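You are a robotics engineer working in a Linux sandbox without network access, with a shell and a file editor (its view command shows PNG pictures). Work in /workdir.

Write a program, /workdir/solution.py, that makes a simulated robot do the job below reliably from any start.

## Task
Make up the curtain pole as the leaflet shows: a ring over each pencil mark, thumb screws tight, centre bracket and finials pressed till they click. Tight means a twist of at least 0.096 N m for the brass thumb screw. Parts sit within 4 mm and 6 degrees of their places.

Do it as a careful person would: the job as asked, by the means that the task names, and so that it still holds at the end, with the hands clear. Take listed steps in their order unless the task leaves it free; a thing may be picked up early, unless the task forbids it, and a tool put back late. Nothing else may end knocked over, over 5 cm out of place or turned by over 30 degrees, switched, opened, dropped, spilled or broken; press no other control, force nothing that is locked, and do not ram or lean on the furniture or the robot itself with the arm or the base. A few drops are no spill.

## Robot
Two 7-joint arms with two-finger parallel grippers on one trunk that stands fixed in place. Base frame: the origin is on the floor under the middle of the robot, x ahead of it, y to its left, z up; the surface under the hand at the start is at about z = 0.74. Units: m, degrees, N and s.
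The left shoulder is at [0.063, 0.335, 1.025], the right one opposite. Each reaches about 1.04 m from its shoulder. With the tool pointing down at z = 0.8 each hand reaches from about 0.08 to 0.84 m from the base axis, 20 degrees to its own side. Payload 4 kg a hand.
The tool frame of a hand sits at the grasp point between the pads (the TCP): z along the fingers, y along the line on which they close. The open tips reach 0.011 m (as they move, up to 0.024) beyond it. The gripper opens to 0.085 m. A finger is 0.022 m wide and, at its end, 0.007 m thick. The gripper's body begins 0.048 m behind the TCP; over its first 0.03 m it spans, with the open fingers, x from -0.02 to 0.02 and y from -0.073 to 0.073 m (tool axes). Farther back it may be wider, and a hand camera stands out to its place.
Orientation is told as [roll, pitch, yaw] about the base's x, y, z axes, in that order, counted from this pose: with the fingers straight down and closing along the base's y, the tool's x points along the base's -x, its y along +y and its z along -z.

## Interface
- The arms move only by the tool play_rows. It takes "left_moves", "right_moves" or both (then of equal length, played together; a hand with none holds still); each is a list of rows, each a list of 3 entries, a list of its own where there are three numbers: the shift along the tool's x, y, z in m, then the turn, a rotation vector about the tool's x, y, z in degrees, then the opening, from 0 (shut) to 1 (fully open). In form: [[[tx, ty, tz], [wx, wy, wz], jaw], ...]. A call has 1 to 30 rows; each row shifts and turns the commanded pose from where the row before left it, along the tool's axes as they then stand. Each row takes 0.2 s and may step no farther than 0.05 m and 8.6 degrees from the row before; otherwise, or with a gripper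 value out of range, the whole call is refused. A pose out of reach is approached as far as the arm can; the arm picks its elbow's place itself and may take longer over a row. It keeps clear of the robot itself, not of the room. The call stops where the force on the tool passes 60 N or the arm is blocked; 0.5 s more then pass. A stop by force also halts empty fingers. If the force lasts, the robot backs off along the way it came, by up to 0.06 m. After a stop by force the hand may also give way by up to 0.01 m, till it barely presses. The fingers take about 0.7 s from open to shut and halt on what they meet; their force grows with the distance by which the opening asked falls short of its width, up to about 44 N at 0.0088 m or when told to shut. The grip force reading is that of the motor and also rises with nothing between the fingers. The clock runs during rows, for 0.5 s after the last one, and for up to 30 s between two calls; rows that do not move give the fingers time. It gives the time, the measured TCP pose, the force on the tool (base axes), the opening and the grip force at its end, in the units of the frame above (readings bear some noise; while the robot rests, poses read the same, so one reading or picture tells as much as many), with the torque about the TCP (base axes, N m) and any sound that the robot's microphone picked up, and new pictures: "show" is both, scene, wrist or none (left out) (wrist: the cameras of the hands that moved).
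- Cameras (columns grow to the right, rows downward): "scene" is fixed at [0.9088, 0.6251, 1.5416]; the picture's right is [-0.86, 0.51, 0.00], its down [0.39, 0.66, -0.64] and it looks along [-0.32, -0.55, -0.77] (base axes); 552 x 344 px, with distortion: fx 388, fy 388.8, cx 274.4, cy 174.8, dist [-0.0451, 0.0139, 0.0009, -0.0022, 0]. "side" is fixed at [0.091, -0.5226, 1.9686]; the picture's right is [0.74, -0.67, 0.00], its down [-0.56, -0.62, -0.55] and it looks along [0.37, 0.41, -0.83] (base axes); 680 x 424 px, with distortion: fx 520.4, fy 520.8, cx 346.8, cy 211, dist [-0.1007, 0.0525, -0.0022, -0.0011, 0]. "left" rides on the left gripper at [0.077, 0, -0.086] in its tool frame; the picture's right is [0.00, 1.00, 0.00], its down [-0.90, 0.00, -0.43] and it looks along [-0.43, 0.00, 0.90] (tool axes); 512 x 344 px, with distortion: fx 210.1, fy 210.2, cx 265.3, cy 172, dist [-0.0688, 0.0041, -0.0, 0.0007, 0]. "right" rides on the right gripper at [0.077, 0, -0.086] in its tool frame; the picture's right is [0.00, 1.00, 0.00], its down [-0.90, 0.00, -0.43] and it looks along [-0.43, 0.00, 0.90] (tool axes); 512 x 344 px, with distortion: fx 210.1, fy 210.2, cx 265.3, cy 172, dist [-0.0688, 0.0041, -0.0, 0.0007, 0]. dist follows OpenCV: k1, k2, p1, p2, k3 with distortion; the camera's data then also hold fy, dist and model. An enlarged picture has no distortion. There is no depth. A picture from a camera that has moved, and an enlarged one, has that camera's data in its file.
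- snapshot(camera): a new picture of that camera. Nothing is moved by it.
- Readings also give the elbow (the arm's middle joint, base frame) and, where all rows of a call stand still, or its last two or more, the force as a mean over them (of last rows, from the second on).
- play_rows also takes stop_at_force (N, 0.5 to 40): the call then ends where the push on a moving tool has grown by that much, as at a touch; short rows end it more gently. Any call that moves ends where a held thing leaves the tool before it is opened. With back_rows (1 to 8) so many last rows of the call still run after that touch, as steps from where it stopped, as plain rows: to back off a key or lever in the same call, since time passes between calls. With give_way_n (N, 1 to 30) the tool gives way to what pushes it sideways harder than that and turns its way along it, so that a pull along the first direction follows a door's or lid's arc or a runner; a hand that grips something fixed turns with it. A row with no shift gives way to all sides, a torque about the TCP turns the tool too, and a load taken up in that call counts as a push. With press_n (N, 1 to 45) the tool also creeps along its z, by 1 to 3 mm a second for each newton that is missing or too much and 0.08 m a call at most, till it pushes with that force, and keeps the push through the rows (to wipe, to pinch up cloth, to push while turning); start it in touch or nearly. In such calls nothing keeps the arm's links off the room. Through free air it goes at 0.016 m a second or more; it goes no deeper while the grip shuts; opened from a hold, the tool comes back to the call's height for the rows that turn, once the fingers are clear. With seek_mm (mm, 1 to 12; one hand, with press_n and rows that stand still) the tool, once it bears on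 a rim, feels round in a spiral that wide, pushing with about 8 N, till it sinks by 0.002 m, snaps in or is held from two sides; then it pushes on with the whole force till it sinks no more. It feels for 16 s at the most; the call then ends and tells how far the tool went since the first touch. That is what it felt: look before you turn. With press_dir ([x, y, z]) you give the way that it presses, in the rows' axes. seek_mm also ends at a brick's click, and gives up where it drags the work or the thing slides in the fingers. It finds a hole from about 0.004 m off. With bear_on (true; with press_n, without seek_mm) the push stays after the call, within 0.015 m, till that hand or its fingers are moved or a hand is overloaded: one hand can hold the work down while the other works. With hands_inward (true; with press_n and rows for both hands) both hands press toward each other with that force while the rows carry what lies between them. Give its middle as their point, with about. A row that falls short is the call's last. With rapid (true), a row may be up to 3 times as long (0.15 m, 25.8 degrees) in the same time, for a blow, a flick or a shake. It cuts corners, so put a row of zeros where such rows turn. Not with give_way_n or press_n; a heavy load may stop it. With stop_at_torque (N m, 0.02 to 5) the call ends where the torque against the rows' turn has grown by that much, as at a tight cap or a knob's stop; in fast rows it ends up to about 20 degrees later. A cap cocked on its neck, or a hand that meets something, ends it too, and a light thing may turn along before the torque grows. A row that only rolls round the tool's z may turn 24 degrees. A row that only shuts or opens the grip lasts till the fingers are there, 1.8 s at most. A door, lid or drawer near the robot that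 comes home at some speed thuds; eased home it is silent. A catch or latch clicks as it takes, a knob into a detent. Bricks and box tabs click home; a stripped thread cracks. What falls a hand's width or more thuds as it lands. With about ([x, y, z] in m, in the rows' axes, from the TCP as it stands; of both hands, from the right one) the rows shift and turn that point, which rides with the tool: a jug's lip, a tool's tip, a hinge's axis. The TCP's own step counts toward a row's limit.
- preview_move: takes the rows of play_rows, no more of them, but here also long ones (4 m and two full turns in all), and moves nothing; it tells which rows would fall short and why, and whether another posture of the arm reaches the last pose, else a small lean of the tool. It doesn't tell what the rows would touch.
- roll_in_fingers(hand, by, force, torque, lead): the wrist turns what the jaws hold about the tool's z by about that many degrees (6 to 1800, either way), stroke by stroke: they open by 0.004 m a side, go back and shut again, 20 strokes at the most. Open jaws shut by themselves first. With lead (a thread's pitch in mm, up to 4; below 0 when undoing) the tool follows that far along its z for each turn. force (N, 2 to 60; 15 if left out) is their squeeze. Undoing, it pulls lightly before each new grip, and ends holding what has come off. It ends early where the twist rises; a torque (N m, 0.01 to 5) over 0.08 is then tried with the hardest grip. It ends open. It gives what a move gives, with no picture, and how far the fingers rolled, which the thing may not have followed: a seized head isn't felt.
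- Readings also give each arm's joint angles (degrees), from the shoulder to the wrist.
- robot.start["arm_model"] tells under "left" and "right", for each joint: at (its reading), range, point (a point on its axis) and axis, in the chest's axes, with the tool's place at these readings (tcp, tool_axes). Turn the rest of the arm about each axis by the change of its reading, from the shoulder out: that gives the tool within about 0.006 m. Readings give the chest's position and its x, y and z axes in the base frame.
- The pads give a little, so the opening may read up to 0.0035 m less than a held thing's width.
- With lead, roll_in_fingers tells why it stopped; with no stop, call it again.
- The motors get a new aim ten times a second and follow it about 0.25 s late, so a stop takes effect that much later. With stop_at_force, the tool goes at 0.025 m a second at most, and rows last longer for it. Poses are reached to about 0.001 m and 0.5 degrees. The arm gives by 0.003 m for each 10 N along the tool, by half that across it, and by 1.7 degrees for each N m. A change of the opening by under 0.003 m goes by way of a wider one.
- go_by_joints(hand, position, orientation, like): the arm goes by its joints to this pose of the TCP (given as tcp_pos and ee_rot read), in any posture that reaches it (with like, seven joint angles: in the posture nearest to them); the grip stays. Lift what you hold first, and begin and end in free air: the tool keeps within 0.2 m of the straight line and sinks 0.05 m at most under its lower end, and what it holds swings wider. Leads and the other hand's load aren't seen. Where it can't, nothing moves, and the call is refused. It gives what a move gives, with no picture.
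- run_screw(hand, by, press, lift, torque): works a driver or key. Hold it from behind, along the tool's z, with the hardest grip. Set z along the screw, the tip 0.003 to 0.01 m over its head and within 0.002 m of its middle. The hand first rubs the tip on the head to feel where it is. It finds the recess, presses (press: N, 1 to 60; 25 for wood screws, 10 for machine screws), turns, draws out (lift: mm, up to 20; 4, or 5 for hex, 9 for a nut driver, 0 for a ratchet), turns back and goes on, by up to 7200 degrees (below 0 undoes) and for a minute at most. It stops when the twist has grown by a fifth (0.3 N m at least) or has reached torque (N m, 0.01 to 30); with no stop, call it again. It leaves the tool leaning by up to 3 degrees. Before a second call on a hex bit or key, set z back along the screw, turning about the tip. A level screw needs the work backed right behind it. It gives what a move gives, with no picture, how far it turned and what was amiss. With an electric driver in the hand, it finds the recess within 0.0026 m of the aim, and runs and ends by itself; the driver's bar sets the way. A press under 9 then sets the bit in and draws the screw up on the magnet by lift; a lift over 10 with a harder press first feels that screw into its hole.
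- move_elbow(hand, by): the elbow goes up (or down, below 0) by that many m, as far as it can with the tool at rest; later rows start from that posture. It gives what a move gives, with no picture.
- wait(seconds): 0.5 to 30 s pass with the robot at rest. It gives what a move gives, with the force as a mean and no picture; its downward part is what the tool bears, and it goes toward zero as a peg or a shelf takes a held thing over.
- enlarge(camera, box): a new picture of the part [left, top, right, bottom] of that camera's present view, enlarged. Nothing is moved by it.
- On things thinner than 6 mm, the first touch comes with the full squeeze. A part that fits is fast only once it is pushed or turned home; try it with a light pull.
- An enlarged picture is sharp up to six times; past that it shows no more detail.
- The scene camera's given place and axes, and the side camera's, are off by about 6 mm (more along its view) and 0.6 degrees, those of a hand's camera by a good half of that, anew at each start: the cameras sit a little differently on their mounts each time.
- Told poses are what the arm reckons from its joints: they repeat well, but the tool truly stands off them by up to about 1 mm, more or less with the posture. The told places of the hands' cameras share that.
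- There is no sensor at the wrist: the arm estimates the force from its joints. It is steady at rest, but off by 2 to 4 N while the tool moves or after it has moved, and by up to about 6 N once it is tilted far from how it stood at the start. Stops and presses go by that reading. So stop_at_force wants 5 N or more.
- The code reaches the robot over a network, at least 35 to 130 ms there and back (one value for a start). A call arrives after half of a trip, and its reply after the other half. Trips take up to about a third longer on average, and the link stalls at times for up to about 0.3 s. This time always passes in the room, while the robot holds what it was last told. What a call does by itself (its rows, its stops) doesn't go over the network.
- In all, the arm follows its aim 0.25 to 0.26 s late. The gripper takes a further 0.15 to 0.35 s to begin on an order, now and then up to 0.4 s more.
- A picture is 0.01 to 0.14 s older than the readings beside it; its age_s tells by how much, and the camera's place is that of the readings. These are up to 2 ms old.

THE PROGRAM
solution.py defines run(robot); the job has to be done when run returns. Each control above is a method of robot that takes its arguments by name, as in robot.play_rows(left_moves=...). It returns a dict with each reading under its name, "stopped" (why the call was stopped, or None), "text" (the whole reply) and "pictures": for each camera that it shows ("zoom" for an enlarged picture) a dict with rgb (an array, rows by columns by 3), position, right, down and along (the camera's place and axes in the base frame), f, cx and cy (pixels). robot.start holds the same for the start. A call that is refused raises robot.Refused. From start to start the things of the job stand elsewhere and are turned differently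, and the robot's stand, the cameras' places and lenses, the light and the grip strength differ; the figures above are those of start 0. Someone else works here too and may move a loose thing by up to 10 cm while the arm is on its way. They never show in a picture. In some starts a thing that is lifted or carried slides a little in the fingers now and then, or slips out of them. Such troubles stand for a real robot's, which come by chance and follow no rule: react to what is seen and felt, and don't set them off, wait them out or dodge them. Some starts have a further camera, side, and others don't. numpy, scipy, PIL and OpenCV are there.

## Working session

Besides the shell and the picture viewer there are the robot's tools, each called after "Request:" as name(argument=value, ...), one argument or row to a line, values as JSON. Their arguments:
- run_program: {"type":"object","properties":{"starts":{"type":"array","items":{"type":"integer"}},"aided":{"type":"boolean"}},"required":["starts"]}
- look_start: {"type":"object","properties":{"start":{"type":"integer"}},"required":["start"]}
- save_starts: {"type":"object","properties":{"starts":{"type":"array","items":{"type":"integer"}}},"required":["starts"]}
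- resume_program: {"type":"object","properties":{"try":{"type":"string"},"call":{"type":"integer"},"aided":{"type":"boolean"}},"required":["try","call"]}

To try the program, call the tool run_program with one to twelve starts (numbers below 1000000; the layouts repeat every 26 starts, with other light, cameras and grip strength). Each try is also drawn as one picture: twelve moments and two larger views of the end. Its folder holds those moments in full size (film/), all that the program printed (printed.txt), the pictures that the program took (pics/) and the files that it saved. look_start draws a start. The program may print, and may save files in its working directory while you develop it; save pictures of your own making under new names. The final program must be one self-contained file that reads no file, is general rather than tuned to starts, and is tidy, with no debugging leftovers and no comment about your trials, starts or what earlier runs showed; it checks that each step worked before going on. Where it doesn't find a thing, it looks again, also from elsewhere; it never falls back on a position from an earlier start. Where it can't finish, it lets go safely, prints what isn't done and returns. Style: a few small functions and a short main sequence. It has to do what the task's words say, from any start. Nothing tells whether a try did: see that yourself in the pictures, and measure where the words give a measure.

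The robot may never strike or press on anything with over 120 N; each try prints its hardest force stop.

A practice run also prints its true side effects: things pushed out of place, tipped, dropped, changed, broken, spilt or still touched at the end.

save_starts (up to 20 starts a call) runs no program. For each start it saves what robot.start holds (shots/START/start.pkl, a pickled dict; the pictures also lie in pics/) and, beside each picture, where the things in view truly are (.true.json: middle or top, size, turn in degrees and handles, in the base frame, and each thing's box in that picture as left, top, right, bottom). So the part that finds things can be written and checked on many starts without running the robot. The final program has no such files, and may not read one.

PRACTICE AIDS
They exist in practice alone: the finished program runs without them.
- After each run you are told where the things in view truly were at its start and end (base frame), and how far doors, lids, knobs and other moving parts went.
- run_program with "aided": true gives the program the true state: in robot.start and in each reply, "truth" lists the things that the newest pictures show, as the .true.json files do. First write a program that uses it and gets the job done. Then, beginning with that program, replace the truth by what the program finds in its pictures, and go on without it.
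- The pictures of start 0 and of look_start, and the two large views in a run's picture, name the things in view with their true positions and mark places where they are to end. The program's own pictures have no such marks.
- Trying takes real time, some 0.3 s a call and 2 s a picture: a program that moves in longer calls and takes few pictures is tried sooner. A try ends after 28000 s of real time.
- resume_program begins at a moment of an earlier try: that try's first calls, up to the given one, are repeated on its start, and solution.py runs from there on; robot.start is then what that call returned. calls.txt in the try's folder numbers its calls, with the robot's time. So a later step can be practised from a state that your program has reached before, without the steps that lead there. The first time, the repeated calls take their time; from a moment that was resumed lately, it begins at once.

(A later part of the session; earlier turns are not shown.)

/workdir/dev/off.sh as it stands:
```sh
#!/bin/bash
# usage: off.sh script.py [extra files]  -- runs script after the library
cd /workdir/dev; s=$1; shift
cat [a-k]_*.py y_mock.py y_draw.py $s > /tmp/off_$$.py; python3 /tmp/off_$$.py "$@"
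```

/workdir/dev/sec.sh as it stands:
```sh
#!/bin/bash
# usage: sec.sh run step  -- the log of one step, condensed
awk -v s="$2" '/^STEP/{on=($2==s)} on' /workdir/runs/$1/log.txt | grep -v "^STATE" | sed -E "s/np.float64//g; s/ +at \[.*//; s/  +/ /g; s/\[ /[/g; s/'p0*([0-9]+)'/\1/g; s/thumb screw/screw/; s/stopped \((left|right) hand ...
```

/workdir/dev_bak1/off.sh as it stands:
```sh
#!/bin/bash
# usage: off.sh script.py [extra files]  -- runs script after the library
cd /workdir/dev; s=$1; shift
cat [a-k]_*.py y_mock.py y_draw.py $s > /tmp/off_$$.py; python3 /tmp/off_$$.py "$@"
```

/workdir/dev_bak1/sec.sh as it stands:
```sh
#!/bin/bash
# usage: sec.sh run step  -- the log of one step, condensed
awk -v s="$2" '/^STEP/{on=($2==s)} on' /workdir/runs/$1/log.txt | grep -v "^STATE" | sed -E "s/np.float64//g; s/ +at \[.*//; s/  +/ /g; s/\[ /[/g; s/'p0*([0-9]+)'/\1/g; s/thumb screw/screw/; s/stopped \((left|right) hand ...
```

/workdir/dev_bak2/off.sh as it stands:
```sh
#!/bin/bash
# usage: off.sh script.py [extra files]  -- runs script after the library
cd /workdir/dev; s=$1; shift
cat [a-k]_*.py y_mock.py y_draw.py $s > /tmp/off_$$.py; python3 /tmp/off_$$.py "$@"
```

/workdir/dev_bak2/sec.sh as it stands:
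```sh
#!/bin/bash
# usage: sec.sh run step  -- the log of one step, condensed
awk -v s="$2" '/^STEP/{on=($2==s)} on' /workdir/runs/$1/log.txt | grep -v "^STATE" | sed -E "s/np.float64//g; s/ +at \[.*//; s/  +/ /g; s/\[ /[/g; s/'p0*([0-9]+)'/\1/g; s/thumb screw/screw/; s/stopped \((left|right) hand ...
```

```bash
cd /workdir/dev; ./sec.sh 033_start212 3 | cut -c1-230 | head -150
```

```text
STEP 3 left half pole
 PLAN half pole left grip 0 0.0 direct
 #111 221.5 go l0 [0.6699 0.2255 0.8579] [-23.6 -4.9 143.6] F [-0.5 -0.2 -3.4] g 0.0808 0.0 [4, 56, -38, 68, 58, 75, -13] 
 #112 227.8 go l0 [0.6175 0.1071 0.9903] [2.9 33.9 63.9] F [-1.3 -1.6 -0.1] g 0.0808 0.1 [-3, 57, -34, 41, -5, 96, 98] 
 #113 229.2 go l0 [0.6378 0.1065 0.8415] [2.7 33.9 63.6] F [-0.9 -0.5 -1.6] g 0.0808 0.0 [-1, 66, -23, 46, -11, 82, 109] 
 #114 230.5 pl l1 [0.6379 0.1066 0.8418] [2.7 33.9 63.6] F [-0.57 -0.32 -1.03] g 0.0496 0.1 
 fit half pole [115] d=[-1.17 -0.27 -0.02] r=[0. -0. 0.38] q=0.75 n=133
 #116 232.0 pl l1 [0.6379 0.1066 0.8418] [2.7 33.9 63.6] F [-0.1 -0.07 -0.8] g 0.0296 0.0 
 #117 233.4 pl l4 [0.6166 0.0727 0.7832] [2.7 33.9 64.1] F [-0.2 -0.1 0.1] g 0.0296 0.1 
 fit half pole [118] d=[0.13 -0.15 -0. ] r=[0. -0. -0.45] q=0.41 n=147
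TROUBLE left half pole the half pole is not between the fingers ['fit_pole:1764', 'fetch:1513', 'carry:1444', 'grasp:1410', 'close_on:1398']
ALLTRUE [('batten', [0.794, 0.049, 0.758], 92.0, 0), ('pole', [0.619, 0.083, 0.764], 153.0, 90), ('bracket', [0.657, -0.099, 0.779], -36.0, 0), ('pole', [0.663, 0.054, 0.764], 153.0, 90), ('bracket', [0.545, -0.233, 0.779], 175.0,
 #121 236.2 pl l5 {'stop_at_force': 15} [0.6303 0.0974 0.8259] [2.6 33.9 64.1] F [-1.7 -1.0 -0.9] g 0.0296 0.1 
 #122 240.9 go l0 [0.6188 0.0393 0.8919] [3.0 4.9 120.6] F [1.1 0.7 -0.7] g 0.0296 0.0 [20, 50, -12, 59, 4, 69, 31] 
 #123 245.6 go l0 [0.5999 -0.0199 1.0301] [-0.2 25.2 179.9] F [-1.5 -0.6 -1.9] g 0.0296 0.1 [42, 33, 2, 69, 18, 59, -47] 
 #125 247.2 go l0 [0.5996 0.1202 1.0304] [0.2 24.7 -180.0] F [-0.3 -2.0 -1.2] g 0.0296 0.1 [27, 23, 1, 86, 14, 50, -34] 
 #127 249.1 go l0 [0.5996 0.2603 1.0306] [0.2 24.7 -180.0] F [-0.3 -0.2 0.1] g 0.0296 0.0 [9, 17, -1, 94, 6, 44, -12] 
 #129 251.3 go l0 [0.5999 0.4005 1.03] [0.2 24.7 -180.0] F [-1.5 -0.5 -0.3] g 0.0296 0.1 [-11, 17, -2, 94, -5, 44, 13] 
 #131 252.4 go l0 [0.5996 0.3802 1.0399] [-0.3 22.1 179.8] F [-0.8 -1.6 -2.1] g 0.0296 0.0 [-8, 18, -1, 91, -3, 50, 8] 
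 #132 255.4 go r0 [0.6005 -0.1 1.0302] [0.2 25.0 179.9] F [0.6 -1.4 1.5] g 0.0852 0.0 [4, 29, -40, 83, 40, 58, -55] 
 #134 257.3 go r0 [0.5999 -0.2405 1.0298] [-0.1 24.9 -179.8] F [1.4 -1.2 0.8] g 0.0852 0.1 [-20, 24, -47, 93, 34, 50, -38] 
 #136 259.3 go r0 [0.5998 -0.3804 1.0304] [-0.1 24.8 -179.9] F [1.4 -0.3 -0.2] g 0.0852 0.0 [-42, 24, -50, 94, 26, 47, -15] 
 #138 261.2 go r0 [0.6001 -0.5206 1.0298] [-0.1 24.8 -179.9] F [1.3 -1.5 0.3] g 0.0852 0.1 [-58, 31, -54, 86, 24, 51, 3] 
 fit batten [124, 126] d=[-1.09 0.75 0. ] r=[-0.01 -0. -0.55] q=0.78 n=349
 batten 0.88 [0.796 0.047 0.758] False 0
 fit ring rack [130, 128] d=[-0.27 -0.98 0.01] r=[0. -0. -0.84] q=0.81 n=292
 ring rack 0.87 [0.602 0.33 0.756] False 0
 fit ring [128, 126] d=[-0.97 -0.33 0. ] r=[-0. 0. 1.46] q=0.57 n=181
 fit ring [128, 130] d=[-1.16 0.3 0.01] r=[0. 0. 1.44] q=0.60 n=189
 fit ring [128, 130] d=[-0.77 0.07 -0.01] r=[-0. -0. 1.44] q=0.63 n=150
 fit ring [130, 128] d=[0.92 -0.04 -0.03] r=[0. 0. 0.42] q=0.58 n=149
 fit ring [130, 128] d=[-0.22 0.16 -0.01] r=[0. 0. 0.16] q=0.65 n=198
 fit ring [130, 128] d=[0.9 -0.63 -0.01] r=[-0. -0. -2.66] q=0.66 n=206
 slots [0.46, 0.48, 0.46, 0.61, 0.6, 0.48]
 fit pole cradle [126, 124] d=[0.41 0.98 -0. ] r=[0. 0. -0.23] q=0.57 n=296
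 pole cradle 0.66 [0.644 0.068 0.752] False 0
 fit half pole [126, 124] d=[-3.09 -4.01 -0.02] r=[-0. 0. -1.12] q=0.83 n=223
 fit half pole [126, 124] d=[-0.47 0.93 -0.02] r=[0. -0. -1.04] q=0.97 n=232
 slots [0.59, 0.64]
 fit screw block [130, 128] d=[-0.8 1. -0. ] r=[0. -0. -0.4] q=0.82 n=147
 screw block 0.95 [0.673 0.428 0.749] False 0
 fit end bracket [135, 133] d=[0.78 -0.44 -0. ] r=[-0. 0. -2.21] q=0.98 n=41
 fit end bracket [135, 137] d=[1.59 -1.84 -0. ] r=[-0. 0. -0.58] q=0.16 n=82
 fit end bracket [135, 137] d=[2.26 -1.17 -0. ] r=[-0. -0. -0.09] q=0.17 n=76
 fit end bracket [135, 133] d=[0.03 -0.1 -0.05] r=[0.05 1.53 3.91] q=0.59 n=39
 askew 0.74 0.64
 fit end bracket [135, 133] d=[0.78 -0.44 -0. ] r=[-0. 0. -2.21] q=0.98 n=41
 fit end bracket [135, 133] d=[0.28 2.04 0. ] r=[-0. -0. -0.58] q=0.12 n=73
 fit end bracket [135, 133] d=[-0.57 1.23 -0. ] r=[0. 0. 0.31] q=0.21 n=77
 end bracket 0.74 [0.546 -0.233 0.78 ] False 1
 fit end bracket [133, 124] d=[-0.19 0.99 0.01] r=[0. 0. -1.23] q=0.98 n=86
 fit end bracket [133, 124] d=[-0.77 0.55 0. ] r=[0. 0. -2.55] q=0.13 n=130
 fit end bracket [133, 124] d=[-2.03 -0.68 0. ] r=[0. 0. -1.18] q=0.17 n=127
 fit end bracket [133, 124] d=[0.76 0.27 -0.46] r=[0.42 0.29 -6.95] q=0.57 n=94
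 askew 0.79 0.74
 fit end bracket [133, 124] d=[-0.19 0.99 0.01] r=[0. 0. -1.23] q=0.98 n=86
 fit end bracket [133, 124] d=[0.22 -0.43 -0. ] r=[0. 0. 0.25] q=0.15 n=130
 fit end bracket [133, 124] d=[-1.91 -3.25 0. ] r=[0. 0. -2.32] q=0.19 n=128
 end bracket 0.79 [0.659 -0.1 0.78 ] False 1
 fit finial [137, 135] d=[2.12 0.85 -0. ] r=[-0. -0. 0.02] q=0.91 n=75
 fit finial [137, 135] d=[0.33 1.6 0. ] r=[0. -0. 0.49] q=0.33 n=80
 fit finial [137, 135] d=[1.33 -0.88 -0.67] r=[-1.46 -0.6 0.36] q=0.89 n=74
 askew 0.83 0.82
 fit finial [137, 135] d=[2.12 0.85 -0. ] r=[-0. -0. 0.02] q=0.91 n=75
 fit finial [137, 135] d=[0.33 1.6 0. ] r=[0. -0. 0.49] q=0.33 n=80
 finial 0.83 [0.607 -0.322 0.765] False 1
 fit finial [135, 133] d=[-0.46 1.97 -0. ] r=[-0. 0. -0.05] q=0.93 n=74
 fit finial [135, 133] d=[0.65 1.4 0. ] r=[-0. 0. 0.55] q=0.33 n=80
 fit finial [135, 133] d=[-0.23 0.19 -0.78] r=[3.27 0.98 -0.18] q=0.93 n=75
 askew 0.82 0.83
 fit finial [135, 133] d=[-0.46 1.97 -0. ] r=[-0. 0. -0.05] q=0.93 n=74
 fit finial [135, 133] d=[0.65 1.4 0. ] r=[-0. 0. 0.55] q=0.33 n=80
 finial 0.82 [0.65 -0.189 0.765] False 1
 fit screw [130, 128] d=[1. 0.89 -0. ] r=[0. -0. -0.] q=0.84 n=31
 fit screw [130, 128] d=[-0.62 -0.56 0. ] r=[-0. -0. -0.7] q=0.58 n=36
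 fit screw [130, 128] d=[-1.76 -0.59 0. ] r=[-0. 0. 0.02] q=0.71 n=28
 fit screw [130, 128] d=[0.32 1.52 0.07] r=[0.37 -0.77 -0.25] q=0.84 n=31
 askew 0.78 0.74
 fit screw [130, 128] d=[-0.07 1.77 -0. ] r=[-0. -0. 0.] q=0.97 n=29
 fit screw [130, 128] d=[-0.45 -0.36 0. ] r=[-0. -0. -0.16] q=0.69 n=29
 fit screw [130, 128] d=[-1.76 -0.59 0. ] r=[-0. 0. 0.02] q=0.71 n=28
 screw 0.78 [0.714 0.531 0.751] True 3
 fit screw [130, 128] d=[1. 0.89 -0. ] r=[0. -0. -0.] q=0.84 n=31
 fit screw [130, 128] d=[-0.62 -0.56 0. ] r=[-0. -0. -0.7] q=0.58 n=36
 fit screw [130, 128] d=[0.36 -0.24 0. ] r=[-0. -0. 0.06] q=0.62 n=32
 fit screw [130, 128] d=[0.11 1.48 -0.09] r=[0.52 -0.9 -0.2 ] q=0.83 n=30
 askew 0.77 0.74
 fit screw [130, 128] d=[1. 0.89 -0. ] r=[0. -0. -0.] q=0.84 n=31
 fit screw [130, 128] d=[-0.62 -0.56 0. ] r=[-0. -0. -0.7] q=0.58 n=36
 fit screw [130, 128] d=[0.36 -0.24 0. ] r=[-0. -0. 0.06] q=0.62 n=32
 screw 0.77 [0.621 0.482 0.751] True 3
 #140 280.8 go r0 [0.6 -0.3799 1.0394] [0.3 22.0 -179.7] F [0.3 -1.1 0.8] g 0.0852 0.1 [-40, 25, -49, 89, 25, 53, -14] 
 #141 281.8 go l0 [0.6403 0.3998 1.03] [0.3 24.7 180.0] F [-1.1 1.5 -0.2] g 0.0296 0.2 [-10, 22, -2, 87, -5, 47, 12] 
 #143 285.4 go l0 [0.5596 0.0856 1.0293] [-0.1 25.1 179.8] F [0.2 0.4 0.3] g 0.0296 0.0 [34, 20, 0, 90, 18, 50, -42] 
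 fit ring [142, 144] d=[-1.48 -0.17 -0.07] r=[0. 0. 0.82] q=0.64 n=314
 fit ring [142, 144] d=[-0.35 0.49 -0.78] r=[2.79 -0.9 2.46] q=0.67 n=314
 fit ring [142, 144] d=[-0.35 0.49 -0.78] r=[2.79 -0.9 2.46] q=0.67 n=314
 eyelet 305 0.1
 CLOSER ring [0.599 0.2449 0.7779] [0. 1. 0.] [-0. -0. 1.]
 #145 289.2 go l0 [0.6398 0.4005 1.0295] [0.0 24.8 179.7] F [-0.4 -0.7 -1.5] g 0.0296 0.2 [-22, 24, -20, 86, 7, 46, 2] 
 #147 292.5 go l0 [0.5601 0.1195 1.0301] [0.2 25.0 -179.9] F [-0.5 0.4 -1.5] g 0.0296 0.1 [12, 20, -24, 92, 28, 51, -48] 
 fit ring [146, 148] d=[0.37 -0.59 -0.26] r=[-0. -0. 3.03] q=0.70 n=303
 fit ring [146, 148] d=[0.01 -0.04 -0.64] r=[1.56 0.22 2.34] q=0.74 n=301
 fit ring [146, 148] d=[0.01 -0.04 -0.64] r=[1.56 0.22 2.34] q=0.74 n=301
 eyelet 35 0.17
 CLOSER ring [0.6014 0.2784 0.7778] [-0.04 1. -0. ] [-0. 0. 1.]
 #149 295.9 go l0 [0.6398 0.4002 1.03] [0.0 25.0 180.0] F [0.1 -0.6 -0.8] g 0.0296 0.0 [-36, 28, -41, 86, 23, 48, -10] 
 #151 298.6 go l0 [0.5597 0.1527 1.0299] [-0.4 24.8 179.8] F [0.1 1.2 1.0] g 0.0296 0.1 [6, 19, -27, 95, 27, 50, -44] 
 fit ring [150, 152] d=[1.36 -1.15 -0. ] r=[-0. 0. -1.07] q=0.79 n=197
 fit ring [150, 152] d=[1.45 -0.06 -2.72] r=[-0.47 -0.84 -1.12] q=0.86 n=188
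 fit ring [150, 152] d=[1.45 -0.06 -2.72] r=[-0.47 -0.84 -1.12] q=0.86 n=188
 eyelet 35 0.17
 CLOSER ring [0.6021 0.3119 0.778 ] [0.01 1. 0. ] [-0. -0. 1.]
 #153 301.8 go l0 [0.6401 0.4005 1.0302] [-0.1 24.7 179.8] F [-0.5 -1.5 -1.2] g 0.0296 0.1 [-35, 28, -41, 86, 23, 49, -10] 
 #155 304.2 go l0 [0.5599 0.1872 1.0304] [-0.3 25.1 179.8] F [0.7 0.3 -1.0] g 0.0296 0.0 [-1, 17, -29, 97, 26, 47, -40] 
 fit ring [154, 156] d=[-0.34 -1.22 -0.01] r=[0. -0. -0.6] q=0.88 n=157
 fit ring [154, 156] d=[-0.47 0.28 -3.07] r=[0.32 -0.06 -0.24] q=0.97 n=153
 fit ring [154, 156] d=[-0.47 0.28 -3.07] r=[0.32 -0.06 -0.24] q=0.97 n=153
 eyelet 320 0.15
 CLOSER ring [0.6025 0.3458 0.778 ] [0.02 1. 0. ] [-0. -0. 1.]
 #157 307.0 go l0 [0.64 0.4002 1.0299] [0.1 25.0 -179.8] F [-0.5 -1.5 -0.7] g 0.0296 0.0 [-36, 28, -41, 86, 23, 48, -10] 
 #159 309.1 go l0 [0.5596 0.2207 1.0305] [-0.1 25.1 -180.0] F [-0.3 0.1 -0.8] g 0.0296 0.0 [-11, 16, -35, 99, 26, 46, -36] 
 fit ring [158, 160] d=[0.24 -1.06 -0.05] r=[-0. 0. 0.1] q=0.69 n=259
 fit ring [158, 160] d=[0.42 -0.16 -2.24] r=[-0.26 -2.07 0.26] q=0.85 n=256
 fit ring [158, 160] d=[0.42 -0.16 -2.24] r=[-0.26 -2.07 0.26] q=0.85 n=256
 eyelet 40 0.16
 CLOSER ring [0.6027 0.381 0.7758] [0.01 1. -0. ] [-0.04 0. 1. ]
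 #161 311.7 go l0 [0.64 0.4004 1.0302] [0.0 25.0 -180.0] F [-2.5 0.5 -0.3] g 0.0296 0.1 [-35, 27, -40, 86, 22, 48, -9] 
 #163 313.5 go l0 [0.56 0.2541 1.0302] [-0.2 25.0 180.0] F [0.4 -0.5 -0.8] g 0.0296 0.0 [-16, 15, -35, 100, 23, 45, -29] 
 fit ring [162, 164] d=[-1.51 -0.27 -0.13] r=[0. -0. 2.5] q=0.78 n=299
 fit ring [162, 164] d=[-1.45 0.23 -2.16] r=[-1.09 -1.3 2.96] q=0.88 n=268
 fit ring [162, 164] d=[-1.45 0.23 -2.16] r=[-1.09 -1.3 2.96] q=0.88 n=268
 eyelet 320 0.17
 CLOSER ring [0.6024 0.4146 0.7758] [0.01 1. -0.02] [-0.02 0.02 1. ]
 #165 316.1 go l0 [0.6402 0.1089 1.0299] [0.0 25.1 -179.9] F [-0.1 1.2 -1.7] g 0.0296 0.0 [8, 32, -31, 77, 35, 57, -47] 
 #167 317.7 go l0 [0.5596 0.0291 1.0298] [0.1 24.9 -180.0] F [-2.3 0.2 -0.9] g 0.0296 0.1 [16, 30, -37, 82, 41, 61, -63] 
 fit half pole [166, 168] d=[-0.58 -1.36 0.01] r=[0. -0. 0.15] q=0.72 n=361
 fit half pole [166, 168] d=[-0.45 -1.31 5.15] r=[-0.44 -5.24 0.03] q=0.78 n=366
 fit half pole [166, 168] d=[-0.45 -1.31 5.15] r=[-0.44 -5.24 0.03] q=0.78 n=366
 CLOSER half pole [0.621 0.0808 0.764 ] [0.46 0.89 0. ] [0. -0. 1.]
 #169 319.5 go l0 [0.6408 0.0918 1.0299] [0.1 24.7 -179.9] F [-0.6 1.0 0.1] g 0.0296 0.0 [7, 34, -36, 74, 39, 60, -50] 
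 #171 321.1 go l0 [0.5596 0.011 1.0303] [0.1 24.9 -180.0] F [-0.3 1.8 -1.9] g 0.0296 0.0 [19, 31, -36, 79, 42, 63, -64] 
 fit half pole [170, 172] d=[-0.84 -0.09 0.02] r=[-0. 0. 0.1] q=0.56 n=453
 fit half pole [170, 172] d=[-1.63 -0.91 11.85] r=[-5.72 -10.65 0.08] q=0.94 n=466
 fit half pole [170, 172] d=[-1.63 -0.91 11.85] r=[-5.72 -10.65 0.08] q=0.94 n=466
 CLOSER half pole [0.6625 0.0501 0.7758] [-0.46 -0.89 0. ] [-0.18 0.1 0.98]
 #173 324.8 go l0 [0.6001 0.3802 1.0405] [0.2 22.1 -179.9] F [-0.1 -1.1 -1.3] g 0.0296 0.0 [-37, 23, -43, 89, 20, 52, -10] 
 #174 327.6 go r0 [0.6399 -0.0734 1.0293] [0.2 25.0 -179.8] F [0.4 -1.5 1.0] g 0.0852 0.1 [6, 37, -44, 73, 46, 64, -55] 
 #176 331.3 go r0 [0.5601 -0.3935 1.0299] [-0.1 25.1 -179.9] F [0.4 1.0 -0.2] g 0.0852 0.0 [-36, 15, -33, 101, 8, 42, 2] 
 fit end bracket [175, 177] d=[1.7 -0.89 0.01] r=[-0. 0. -3.19] q=0.93 n=107
```

View /workdir/runs/033_start212/film.png

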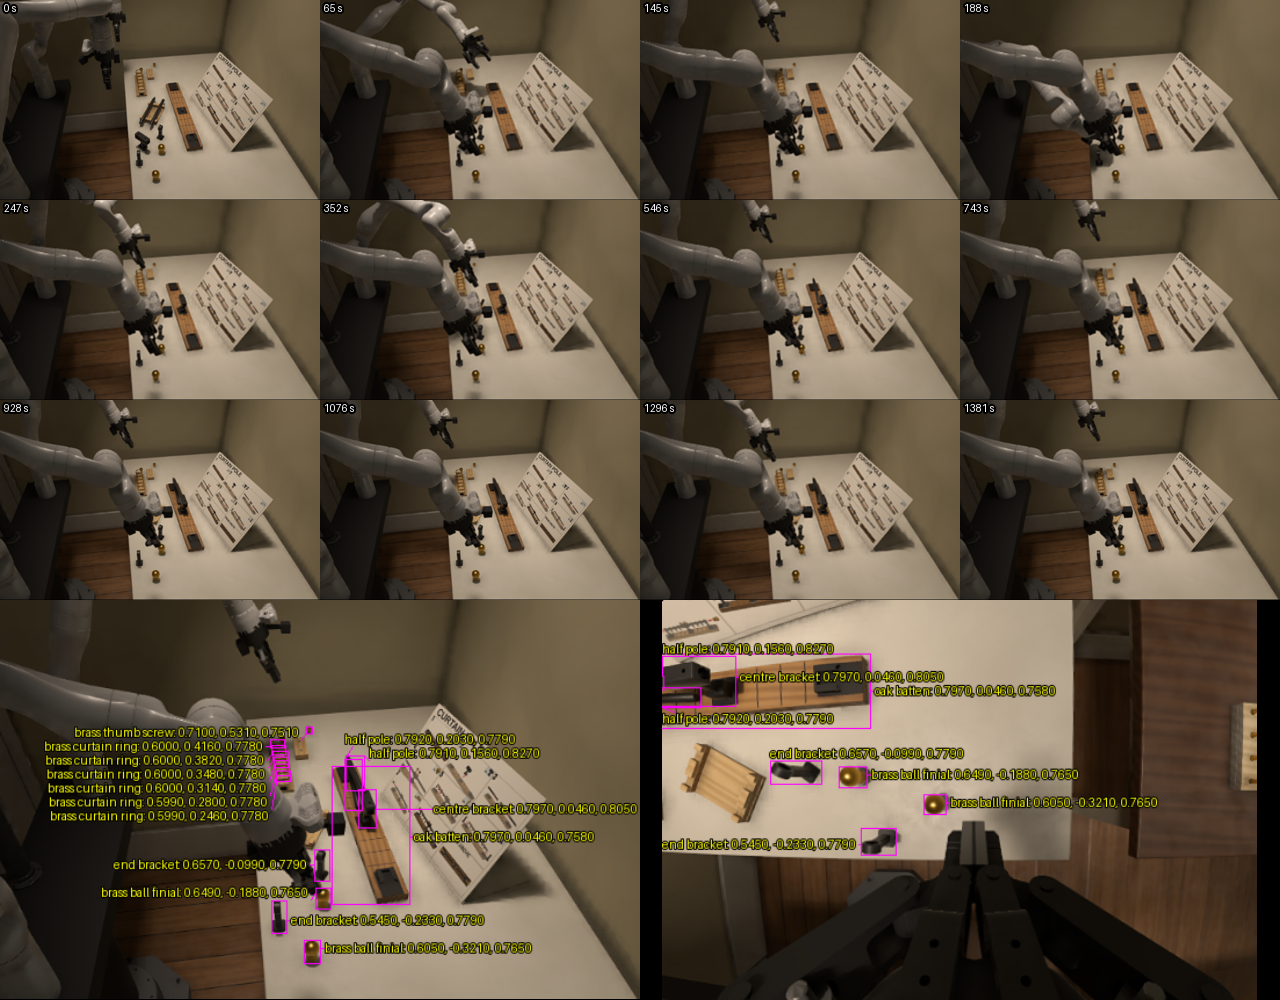

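```bash
cd /workdir/dev; ./sec.sh 033_start212 0 | grep -E "CLOSER|CAL|half pole" | cut -c1-200; echo; ./sec.sh 033_start212 3 | cut -c1-230 | awk '/PLAN/{n++} n>=2' | grep -vE "^ (fit (ring|end|finial|screw|pole cr|centre)|askew|eyelet|CLOSER (ring|end|fin|screw))" | grep -vE "go [lr]0 \[0\.(5|6)[0-9]* -?0\.[0-9]* 1\.0[234]" | head -100
```

```text
 fit half pole [6, 4] d=[-0.81 -2.16 -0.02] r=[-0. 0. -0.09] q=0.53 n=233
 fit half pole [4, 6] d=[0.67 1.4 -0.02] r=[-0. 0. 0.45] q=0.65 n=235
CAL 0.9960484720758693 7
 fit half pole [6, 4] d=[-2.98 -3.69 -0.02] r=[0. -0. -0.96] q=0.83 n=231
 fit half pole [6, 4] d=[-0.07 1.55 -0.02] r=[0. -0. -0.85] q=0.99 n=232
 fit half pole [50, 52] d=[-0.69 -1.04 0.02] r=[0. -0. 0.2] q=0.66 n=454
 fit half pole [50, 52] d=[-0.39 -0.63 6.12] r=[-2.34 3.8 0.08] q=0.82 n=458
 fit half pole [50, 52] d=[-0.39 -0.63 6.12] r=[-2.34 3.8 0.08] q=0.82 n=458
 CLOSER half pole [0.6212 0.0815 0.7691] [0.46 0.88 -0.07] [0.07 0.04 1. ]
 fit half pole [54, 56] d=[-0.66 -0.56 0.08] r=[0. -0. 0.29] q=0.79 n=454
 fit half pole [54, 56] d=[-1.13 -0.18 7.67] r=[-9.92 -18.28 0.13] q=0.94 n=463
 fit half pole [54, 56] d=[-1.13 -0.18 7.67] r=[-9.92 -18.28 0.13] q=0.94 n=463
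 CLOSER half pole [0.6631 0.051 0.7717] [-0.46 -0.89 0.01] [-0.31 0.17 0.93]
 CLOSER centre bracket [0.5709 -0.1527 0.781 ] [-0.65 0.76 -0. ] [-0. 0. 1.]
 CLOSER end bracket [0.6592 -0.1017 0.7823] [0.81 -0.59 -0. ] [0. -0. 1.]
 CLOSER screw [0.6197 0.4822 0.751 ] [0. 1. 0.] [0. -0. 1.]
 CLOSER screw [0.7122 0.5273 0.751 ] [0. 1. 0.] [0. -0. 1.]

 PLAN half pole left grip 0 0.0 direct
 #203 370.6 go l0 [0.6487 0.0295 0.8507] [2.3 30.0 -116.2] F [0.0 0.8 -1.8] g 0.0296 0.1 [37, 63, -9, 47, 38, 80, -115] 
 #204 371.8 pl l1 [0.6487 0.029 0.851] [2.3 30.0 -116.2] F [0.27 0.14 -1.17] g 0.0496 0.1 
 fit half pole [205] d=[-2.37 -1.64 -0.01] r=[-0. 0. -0.95] q=0.63 n=133
 #206 373.0 pl l1 [0.6488 0.029 0.8511] [2.3 30.0 -116.2] F [-0.77 0.1 -0.57] g 0.0296 0.1 
 #207 374.4 pl l4 [0.6645 0.0578 0.79] [2.3 30.0 -117.2] F [-0.5 -1.0 -2.5] g 0.0296 0.0 
 fit half pole [208] d=[0.48 -0.2 -0.01] r=[0. -0. 0.49] q=0.51 n=147
 #209 375.7 pl l1 [0.6642 0.0578 0.7898] [2.3 30.0 -117.2] F [-0.66 -0.14 -2.51] g 0.0156 32.5 
 fit half pole [210] d=[0.17 -0.16 -0.01] r=[-0. 0. 0.04] q=0.53 n=88
 #211 377.1 pl l4 [0.6639 0.0576 0.8499] [2.2 29.9 -117.2] F [0.2 -1.1 -3.2] g 0.0156 32.7 
 #212 378.6 go l0 [0.6436 0.0579 0.9903] [2.2 29.8 -117.0] F [-0.1 -0.2 -1.4] g 0.0156 33.0 [39, 52, 2, 42, 28, 89, -102] 
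 #213 384.4 go l0 [0.6953 0.1098 0.9443] [0.1 3.3 163.9] F [-1.0 0.2 0.0] g 0.0156 32.4 [15, 55, -13, 39, 11, 84, -7] 
 #214 389.9 go l0 [0.7701 0.1892 0.9899] [-11.5 29.4 86.0] F [-1.2 -0.2 -1.4] g 0.0156 32.7 [-8, 57, -24, 37, -10, 76, 89] 
 #215 391.2 go l0 [0.7898 0.1887 0.8841] [-11.8 29.4 85.8] F [-0.7 0.2 -0.4] g 0.0156 32.8 [-8, 64, -24, 40, -9, 66, 93] 
 fit half pole [216] d=[0.32 -0.65 -0.16] r=[0.51 0.36 -0.71] q=0.61 n=124
 fit half pole [216] d=[-0.66 -0.36 -2. ] r=[0.69 1.89 -0.81] q=0.62 n=121
 fit batten [217] d=[-2.05 2.65 0.01] r=[0. -0. -0.07] q=1.00 n=285
 #218 393.4 pl r1 [0.6001 -0.3801 1.0399] [-0.2 22.1 179.9] F [0.78 -1.57 1.1] g 0.0 26.8 
 #219 396.5 go r0 [0.7822 -0.1989 0.8535] [0.1 20.1 -148.7] F [-0.3 0.1 -0.4] g 0.0 26.6 [2, 56, -13, 57, 3, 49, 23] 
 #220 398.4 pl r3 [0.8 -0.1892 0.7968] [0.1 20.1 -148.7] F [0.3 -0.2 2.8] g 0.0 25.9 
 #221 400.6 pl r8 {'press_n': 25, 'bear_on': True} [0.8006 -0.1877 0.7901] [0.3 20.5 -148.6] F [-7.13 -1.82 16.97] g 0.0 22.7 
 #222 402.3 pl l2 [0.788 0.1912 0.8434] [-11.7 28.9 84.1] F [-0.6 -0.1 -0.8] g 0.0152 32.9 
 fit half pole [223] d=[-0.23 -0.62 -0. ] r=[0.5 -0.06 -0.72] q=0.83 n=125
 fit half pole [223] d=[-2.16 -0.36 -0.35] r=[0.71 0.47 -0.85] q=0.82 n=123
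 fit batten [224] d=[0.36 0.08 -0.01] r=[0. 0. 0.02] q=1.00 n=299
 #225 403.3 pl l1 [0.7879 0.1912 0.8433] [-11.7 28.9 84.2] F [-0.9 0.5 -1.1] g 0.0152 32.6 
 #226 404.1 pl l1 [0.7884 0.191 0.8438] [-11.1 29.4 83.9] F [-1.5 -0.7 -1.3] g 0.0152 32.5 
 #227 405.9 pl l10 {'stop_at_force': 14} [0.7905 0.1855 0.8391] [-10.9 28.2 84.7] F [-1.7 -0.6 -0.9] g 0.0148 32.7 stopped in row 6 (left hand): the force on the tool changed by as much as was asked; the commanded pose now lies on
 fit batten [228] d=[2.35 -4.17 -0.19] r=[0. 0. 0.4] q=1.00 n=294
 fit half pole [229] d=[0.03 -0.01 -0.07] r=[-0.18 0.22 0.33] q=0.96 n=115
 fit half pole [229] d=[-1.14 -0.11 1.23] r=[-0.19 3.59 0.5 ] q=0.94 n=108
 SHORT [-0.9241 -40.6492 5.4822]
 #230 406.9 pl l1 [0.7892 0.1867 0.8432] [-11.4 28.7 84.4] F [-2.3 -1.4 -2.3] g 0.0148 33.0 
 fit half pole [231] d=[-0.01 -0.26 -0.15] r=[0.06 0.25 -0.04] q=0.96 n=113
 fit half pole [231] d=[-1.35 -0.22 0.38] r=[0.12 3.51 0.03] q=0.93 n=105
 fit batten [232] d=[0.06 0.07 0.05] r=[0. 0. 0.04] q=1.00 n=301
 #233 408.8 pl l10 {'stop_at_force': 14} [0.7914 0.1833 0.8414] [-11.3 27.6 85.1] F [0.1 -0.3 -0.7] g 0.0 27.0 stopped in row 5 (left hand): the force on the tool changed by as much as was asked; the commanded pose now lies on the
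 fit batten [234] d=[-0.05 -0.22 -0.01] r=[-0. 0. 0.01] q=0.96 n=286
 fit batten [234] d=[-5.02 -0.2 0.02] r=[-0. 0. 0.04] q=0.93 n=254
 fit batten [234] d=[4.95 -0.23 -0.01] r=[-0. 0. 0.01] q=0.90 n=294
 fit batten [234] d=[-0.05 0.24 -0.03] r=[0. 0. 0.] q=0.68 n=287
 fit batten [234] d=[-0.05 -0.23 -0.03] r=[0. 0. 0.] q=0.66 n=292
 fit batten [234] d=[-0.05 0. -0.03] r=[0. 0. 0.] q=0.66 n=289
 fit batten [234] d=[-0.05 -1.86 -0.02] r=[0. 0. 0.01] q=0.74 n=268
 fit batten [234] d=[-0.05 0. -0.03] r=[0. 0. 0.] q=0.73 n=255
 fit batten [234] d=[-0.05 0.28 -0.03] r=[0. 0. 0.01] q=0.58 n=320
 #235 410.2 pl r2 [0.8044 -0.1919 0.7973] [0.6 20.6 -148.8] F [1.0 -2.6 0.1] g 0.0 26.8 
TROUBLE left half pole the left hand does not hold the part ['fit_pole:1766', 'slide_in:1714', 'check_grip:1389']
ALLTRUE [('batten', [0.797, 0.045, 0.758], 92.0, 0), ('pole', [0.619, 0.082, 0.764], 153.0, 90), ('bracket', [0.657, -0.099, 0.779], -36.0, 0), ('pole', [0.792, 0.203, 0.779], 6.0, 85), ('bracket', [0.545, -0.233, 0.779], 175.0, 0
 #238 413.6 pl l5 {'stop_at_force': 15} [0.7842 0.2069 0.884] [-11.2 27.7 85.1] F [-1.3 0.0 -0.4] g 0.0 27.1 
 #239 416.2 pl r5 {'stop_at_force': 15} [0.7884 -0.2012 0.844] [0.6 20.6 -148.8] F [0.2 -0.7 -0.7] g 0.0 26.7 
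 fit batten [242, 244] d=[-0.99 2.9 0.01] r=[-0.01 0. -0.3 ] q=0.86 n=355
 batten 0.82 [0.799 0.043 0.758] False 0
 ring rack 0.85 [0.602 0.33 0.756] False 0
 slots [0.44, 0.46, 0.45, 0.64, 0.57, 0.48]
 pole cradle 0.73 [0.645 0.068 0.752] False 0
 fit half pole [244, 242] d=[-3.07 -4.15 -0.02] r=[0. -0. -1.58] q=0.82 n=224
 fit half pole [244, 242] d=[-0.81 0.38 0. ] r=[-0. 0. -0.31] q=0.03 n=234
 slots [0.61, 0.04]
 screw block 0.94 [0.673 0.428 0.749] False 0
 fit half pole [244, 246] d=[0. 0. 0.] r=[0. 0. 0.] q=0.00 n=0
 fit half pole [248, 246] d=[-0.01 -0.48 -0.29] r=[0.01 -0.02 0.04] q=0.14 n=80
 fit half pole [244, 246] d=[0. 0. 0.] r=[0. 0. 0.] q=0.00 n=0
 half pole 0.64 [0.803 0.178 0.748] False 1
 end bracket 0.76 [0.546 -0.233 0.78 ] False 1
 end bracket 0.79 [0.659 -0.1 0.78 ] False 1
 finial 0.8 [0.607 -0.322 0.765] False 1
 finial 0.81 [0.65 -0.189 0.765] False 1
 screw 0.79 [0.715 0.532 0.751] True 3
 screw 0.77 [0.621 0.482 0.751] True 3
 fit half pole [284, 286] d=[-0.42 -1.05 -0. ] r=[0. -0. 0.22] q=0.69 n=401
 fit half pole [284, 286] d=[0.33 0.23 4.93] r=[-5.84 -1.51 0.34] q=0.77 n=399
 fit half pole [284, 286] d=[0.33 0.23 4.93] r=[-5.84 -1.51 0.34] q=0.77 n=399
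 CLOSER half pole [0.6214 0.0806 0.764 ] [0.46 0.89 0. ] [0. -0. 1.]
 fit half pole [288, 290] d=[0. 0. 0.] r=[0. 0. 0.] q=0.00 n=0
 fit half pole [288, 290] d=[0. 0. 0.] r=[0. 0. 0.] q=0.00 n=0
 fit half pole [288, 290] d=[0. 0. 0.] r=[0. 0. 0.] q=0.00 n=0
 CLOSER half pole [0.8039 0.1925 0.7479] [0.06 1. 0. ] [0. 0. 1.]
 PLAN half pole left grip 1 0.7 direct
 #321 555.9 go l0 [0.6236 0.0843 0.8473] [0.0 14.8 62.5] F [-1.9 -0.6 0.8] g 0.0 26.6 [2, 58, -35, 60, 16, 70, 89] 
 #322 557.2 pl l1 [0.6235 0.0843 0.8473] [0.0 14.8 62.5] F [-1.22 -1.15 0.6] g 0.05 0.0 
 fit half pole [323] d=[-1.49 1.98 -0.01] r=[0. -0. 0.53] q=0.84 n=138
 #324 558.5 pl l1 [0.6235 0.0843 0.8473] [0.0 14.8 62.5] F [-1.07 -1.1 0.82] g 0.03 0.1 
 #325 559.9 pl l4 [0.6133 0.0698 0.7793] [0.0 14.8 62.9] F [-0.5 -1.6 0.0] g 0.03 0.1 
 fit half pole [326] d=[0.57 -0.69 -0.02] r=[0. -0. -0.18] q=0.65 n=137
 #327 560.7 pl l1 [0.614 0.0697 0.7808] [-0.1 14.8 63.0] F [-1.6 -0.8 1.0] g 0.03 0.1 
 #328 561.6 pl l1 [0.6143 0.0703 0.7789] [0.2 15.4 63.1] F [-2.8 0.9 1.6] g 0.03 0.0 
 #329 562.9 pl l1 [0.6145 0.07 0.7803] [0.1 15.3 63.0] F [-1.12 -0.46 2.59] g 0.0156 32.8 
 fit half pole [330] d=[0.7 -0.25 -0.01] r=[0. -0. 0.17] q=0.80 n=81
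 #331 564.4 pl l4 [0.6145 0.0703 0.8399] [0.2 15.3 63.0] F [-0.2 -1.4 -1.6] g 0.0156 32.8 
 #332 565.7 go l0 [0.77 0.1811 0.9899] [-20.8 14.2 86.6] F [-0.2 -1.0 -1.6] g 0.0156 32.4 [-4, 48, -26, 54, 9, 59, 77] 
 #333 567.1 go l0 [0.7896 0.1803 0.8846] [-20.8 14.2 86.4] F [-1.5 0.3 0.1] g 0.0156 32.5 [-4, 55, -24, 58, 11, 47, 78] 
 fit half pole [334] d=[0.29 0.04 0.62] r=[-0.06 -0.41 0.24] q=0.97 n=113
 fit half pole [334] d=[1.46 -0.01 1.72] r=[-0.08 -1.38 0.33] q=1.00 n=115
 fit batten [335] d=[-2.73 2.36 -0.03] r=[0. -0. 0.27] q=0.96 n=217
 #336 568.3 pl r1 [0.5996 -0.3796 1.0399] [0.0 22.1 179.9] F [0.4 -1.79 0.25] g 0.0 26.5 
 #337 571.4 go r0 [0.7872 -0.2033 0.8536] [0.1 19.9 -148.3] F [-0.4 -2.2 -1.3] g 0.0 26.5 [2, 57, -12, 55, 2, 50, 24] 
 #338 572.7 pl r3 [0.8047 -0.1933 0.7976] [0.1 19.8 -148.2] F [-1.3 -2.7 -0.1] g 0.0 26.6 
 #339 574.9 pl r8 {'press_n': 25, 'bear_on': True} [0.8062 -0.1927 0.7899] [0.3 20.3 -148.2] F [-8.03 -2.05 16.23] g 0.0 22.1 
 #340 575.8 pl l2 [0.7849 0.1836 0.8457] [-20.9 14.8 86.4] F [-0.3 -0.5 -0.4] g 0.0156 32.4 
```

```bash
cd /workdir/dev; cat v.py; ./off.sh v.py 033_start212 115 118 170 172
```

```text
# usage: off.sh v.py rundir [names...]  draws fits on pictures
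import glob,os
run='/workdir/runs/'+sys.argv[1]; names=sys.argv[2:]
fits=pickle.load(open(run+'/fits.pkl','rb')) if os.path.exists(run+'/fits.pkl') else []
K={v.name:v for v in list(globals().values()) if isinstance(v,Kind)}
files=[f'{run}/p{int(n):04d}.pkl' for n in names] if names else sorted(glob.glob(run+'/p0*.pkl'))
ims=[]
for f in files:
    p=load(f); p.name=p.name[:-4]
    ims.append(draw(p,[(K[k].layers,T) for ps,k,T0,T in fits if p.name in ps]))
sc=float(os.environ.get('S',1))
if sc!=1: ims=[cv2.resize(i,None,fx=sc,fy=sc,interpolation=cv2.INTER_AREA) for i in ims]
sheet(ims,int(os.environ.get('C',3)),'/workdir/pics/m2.png')
```

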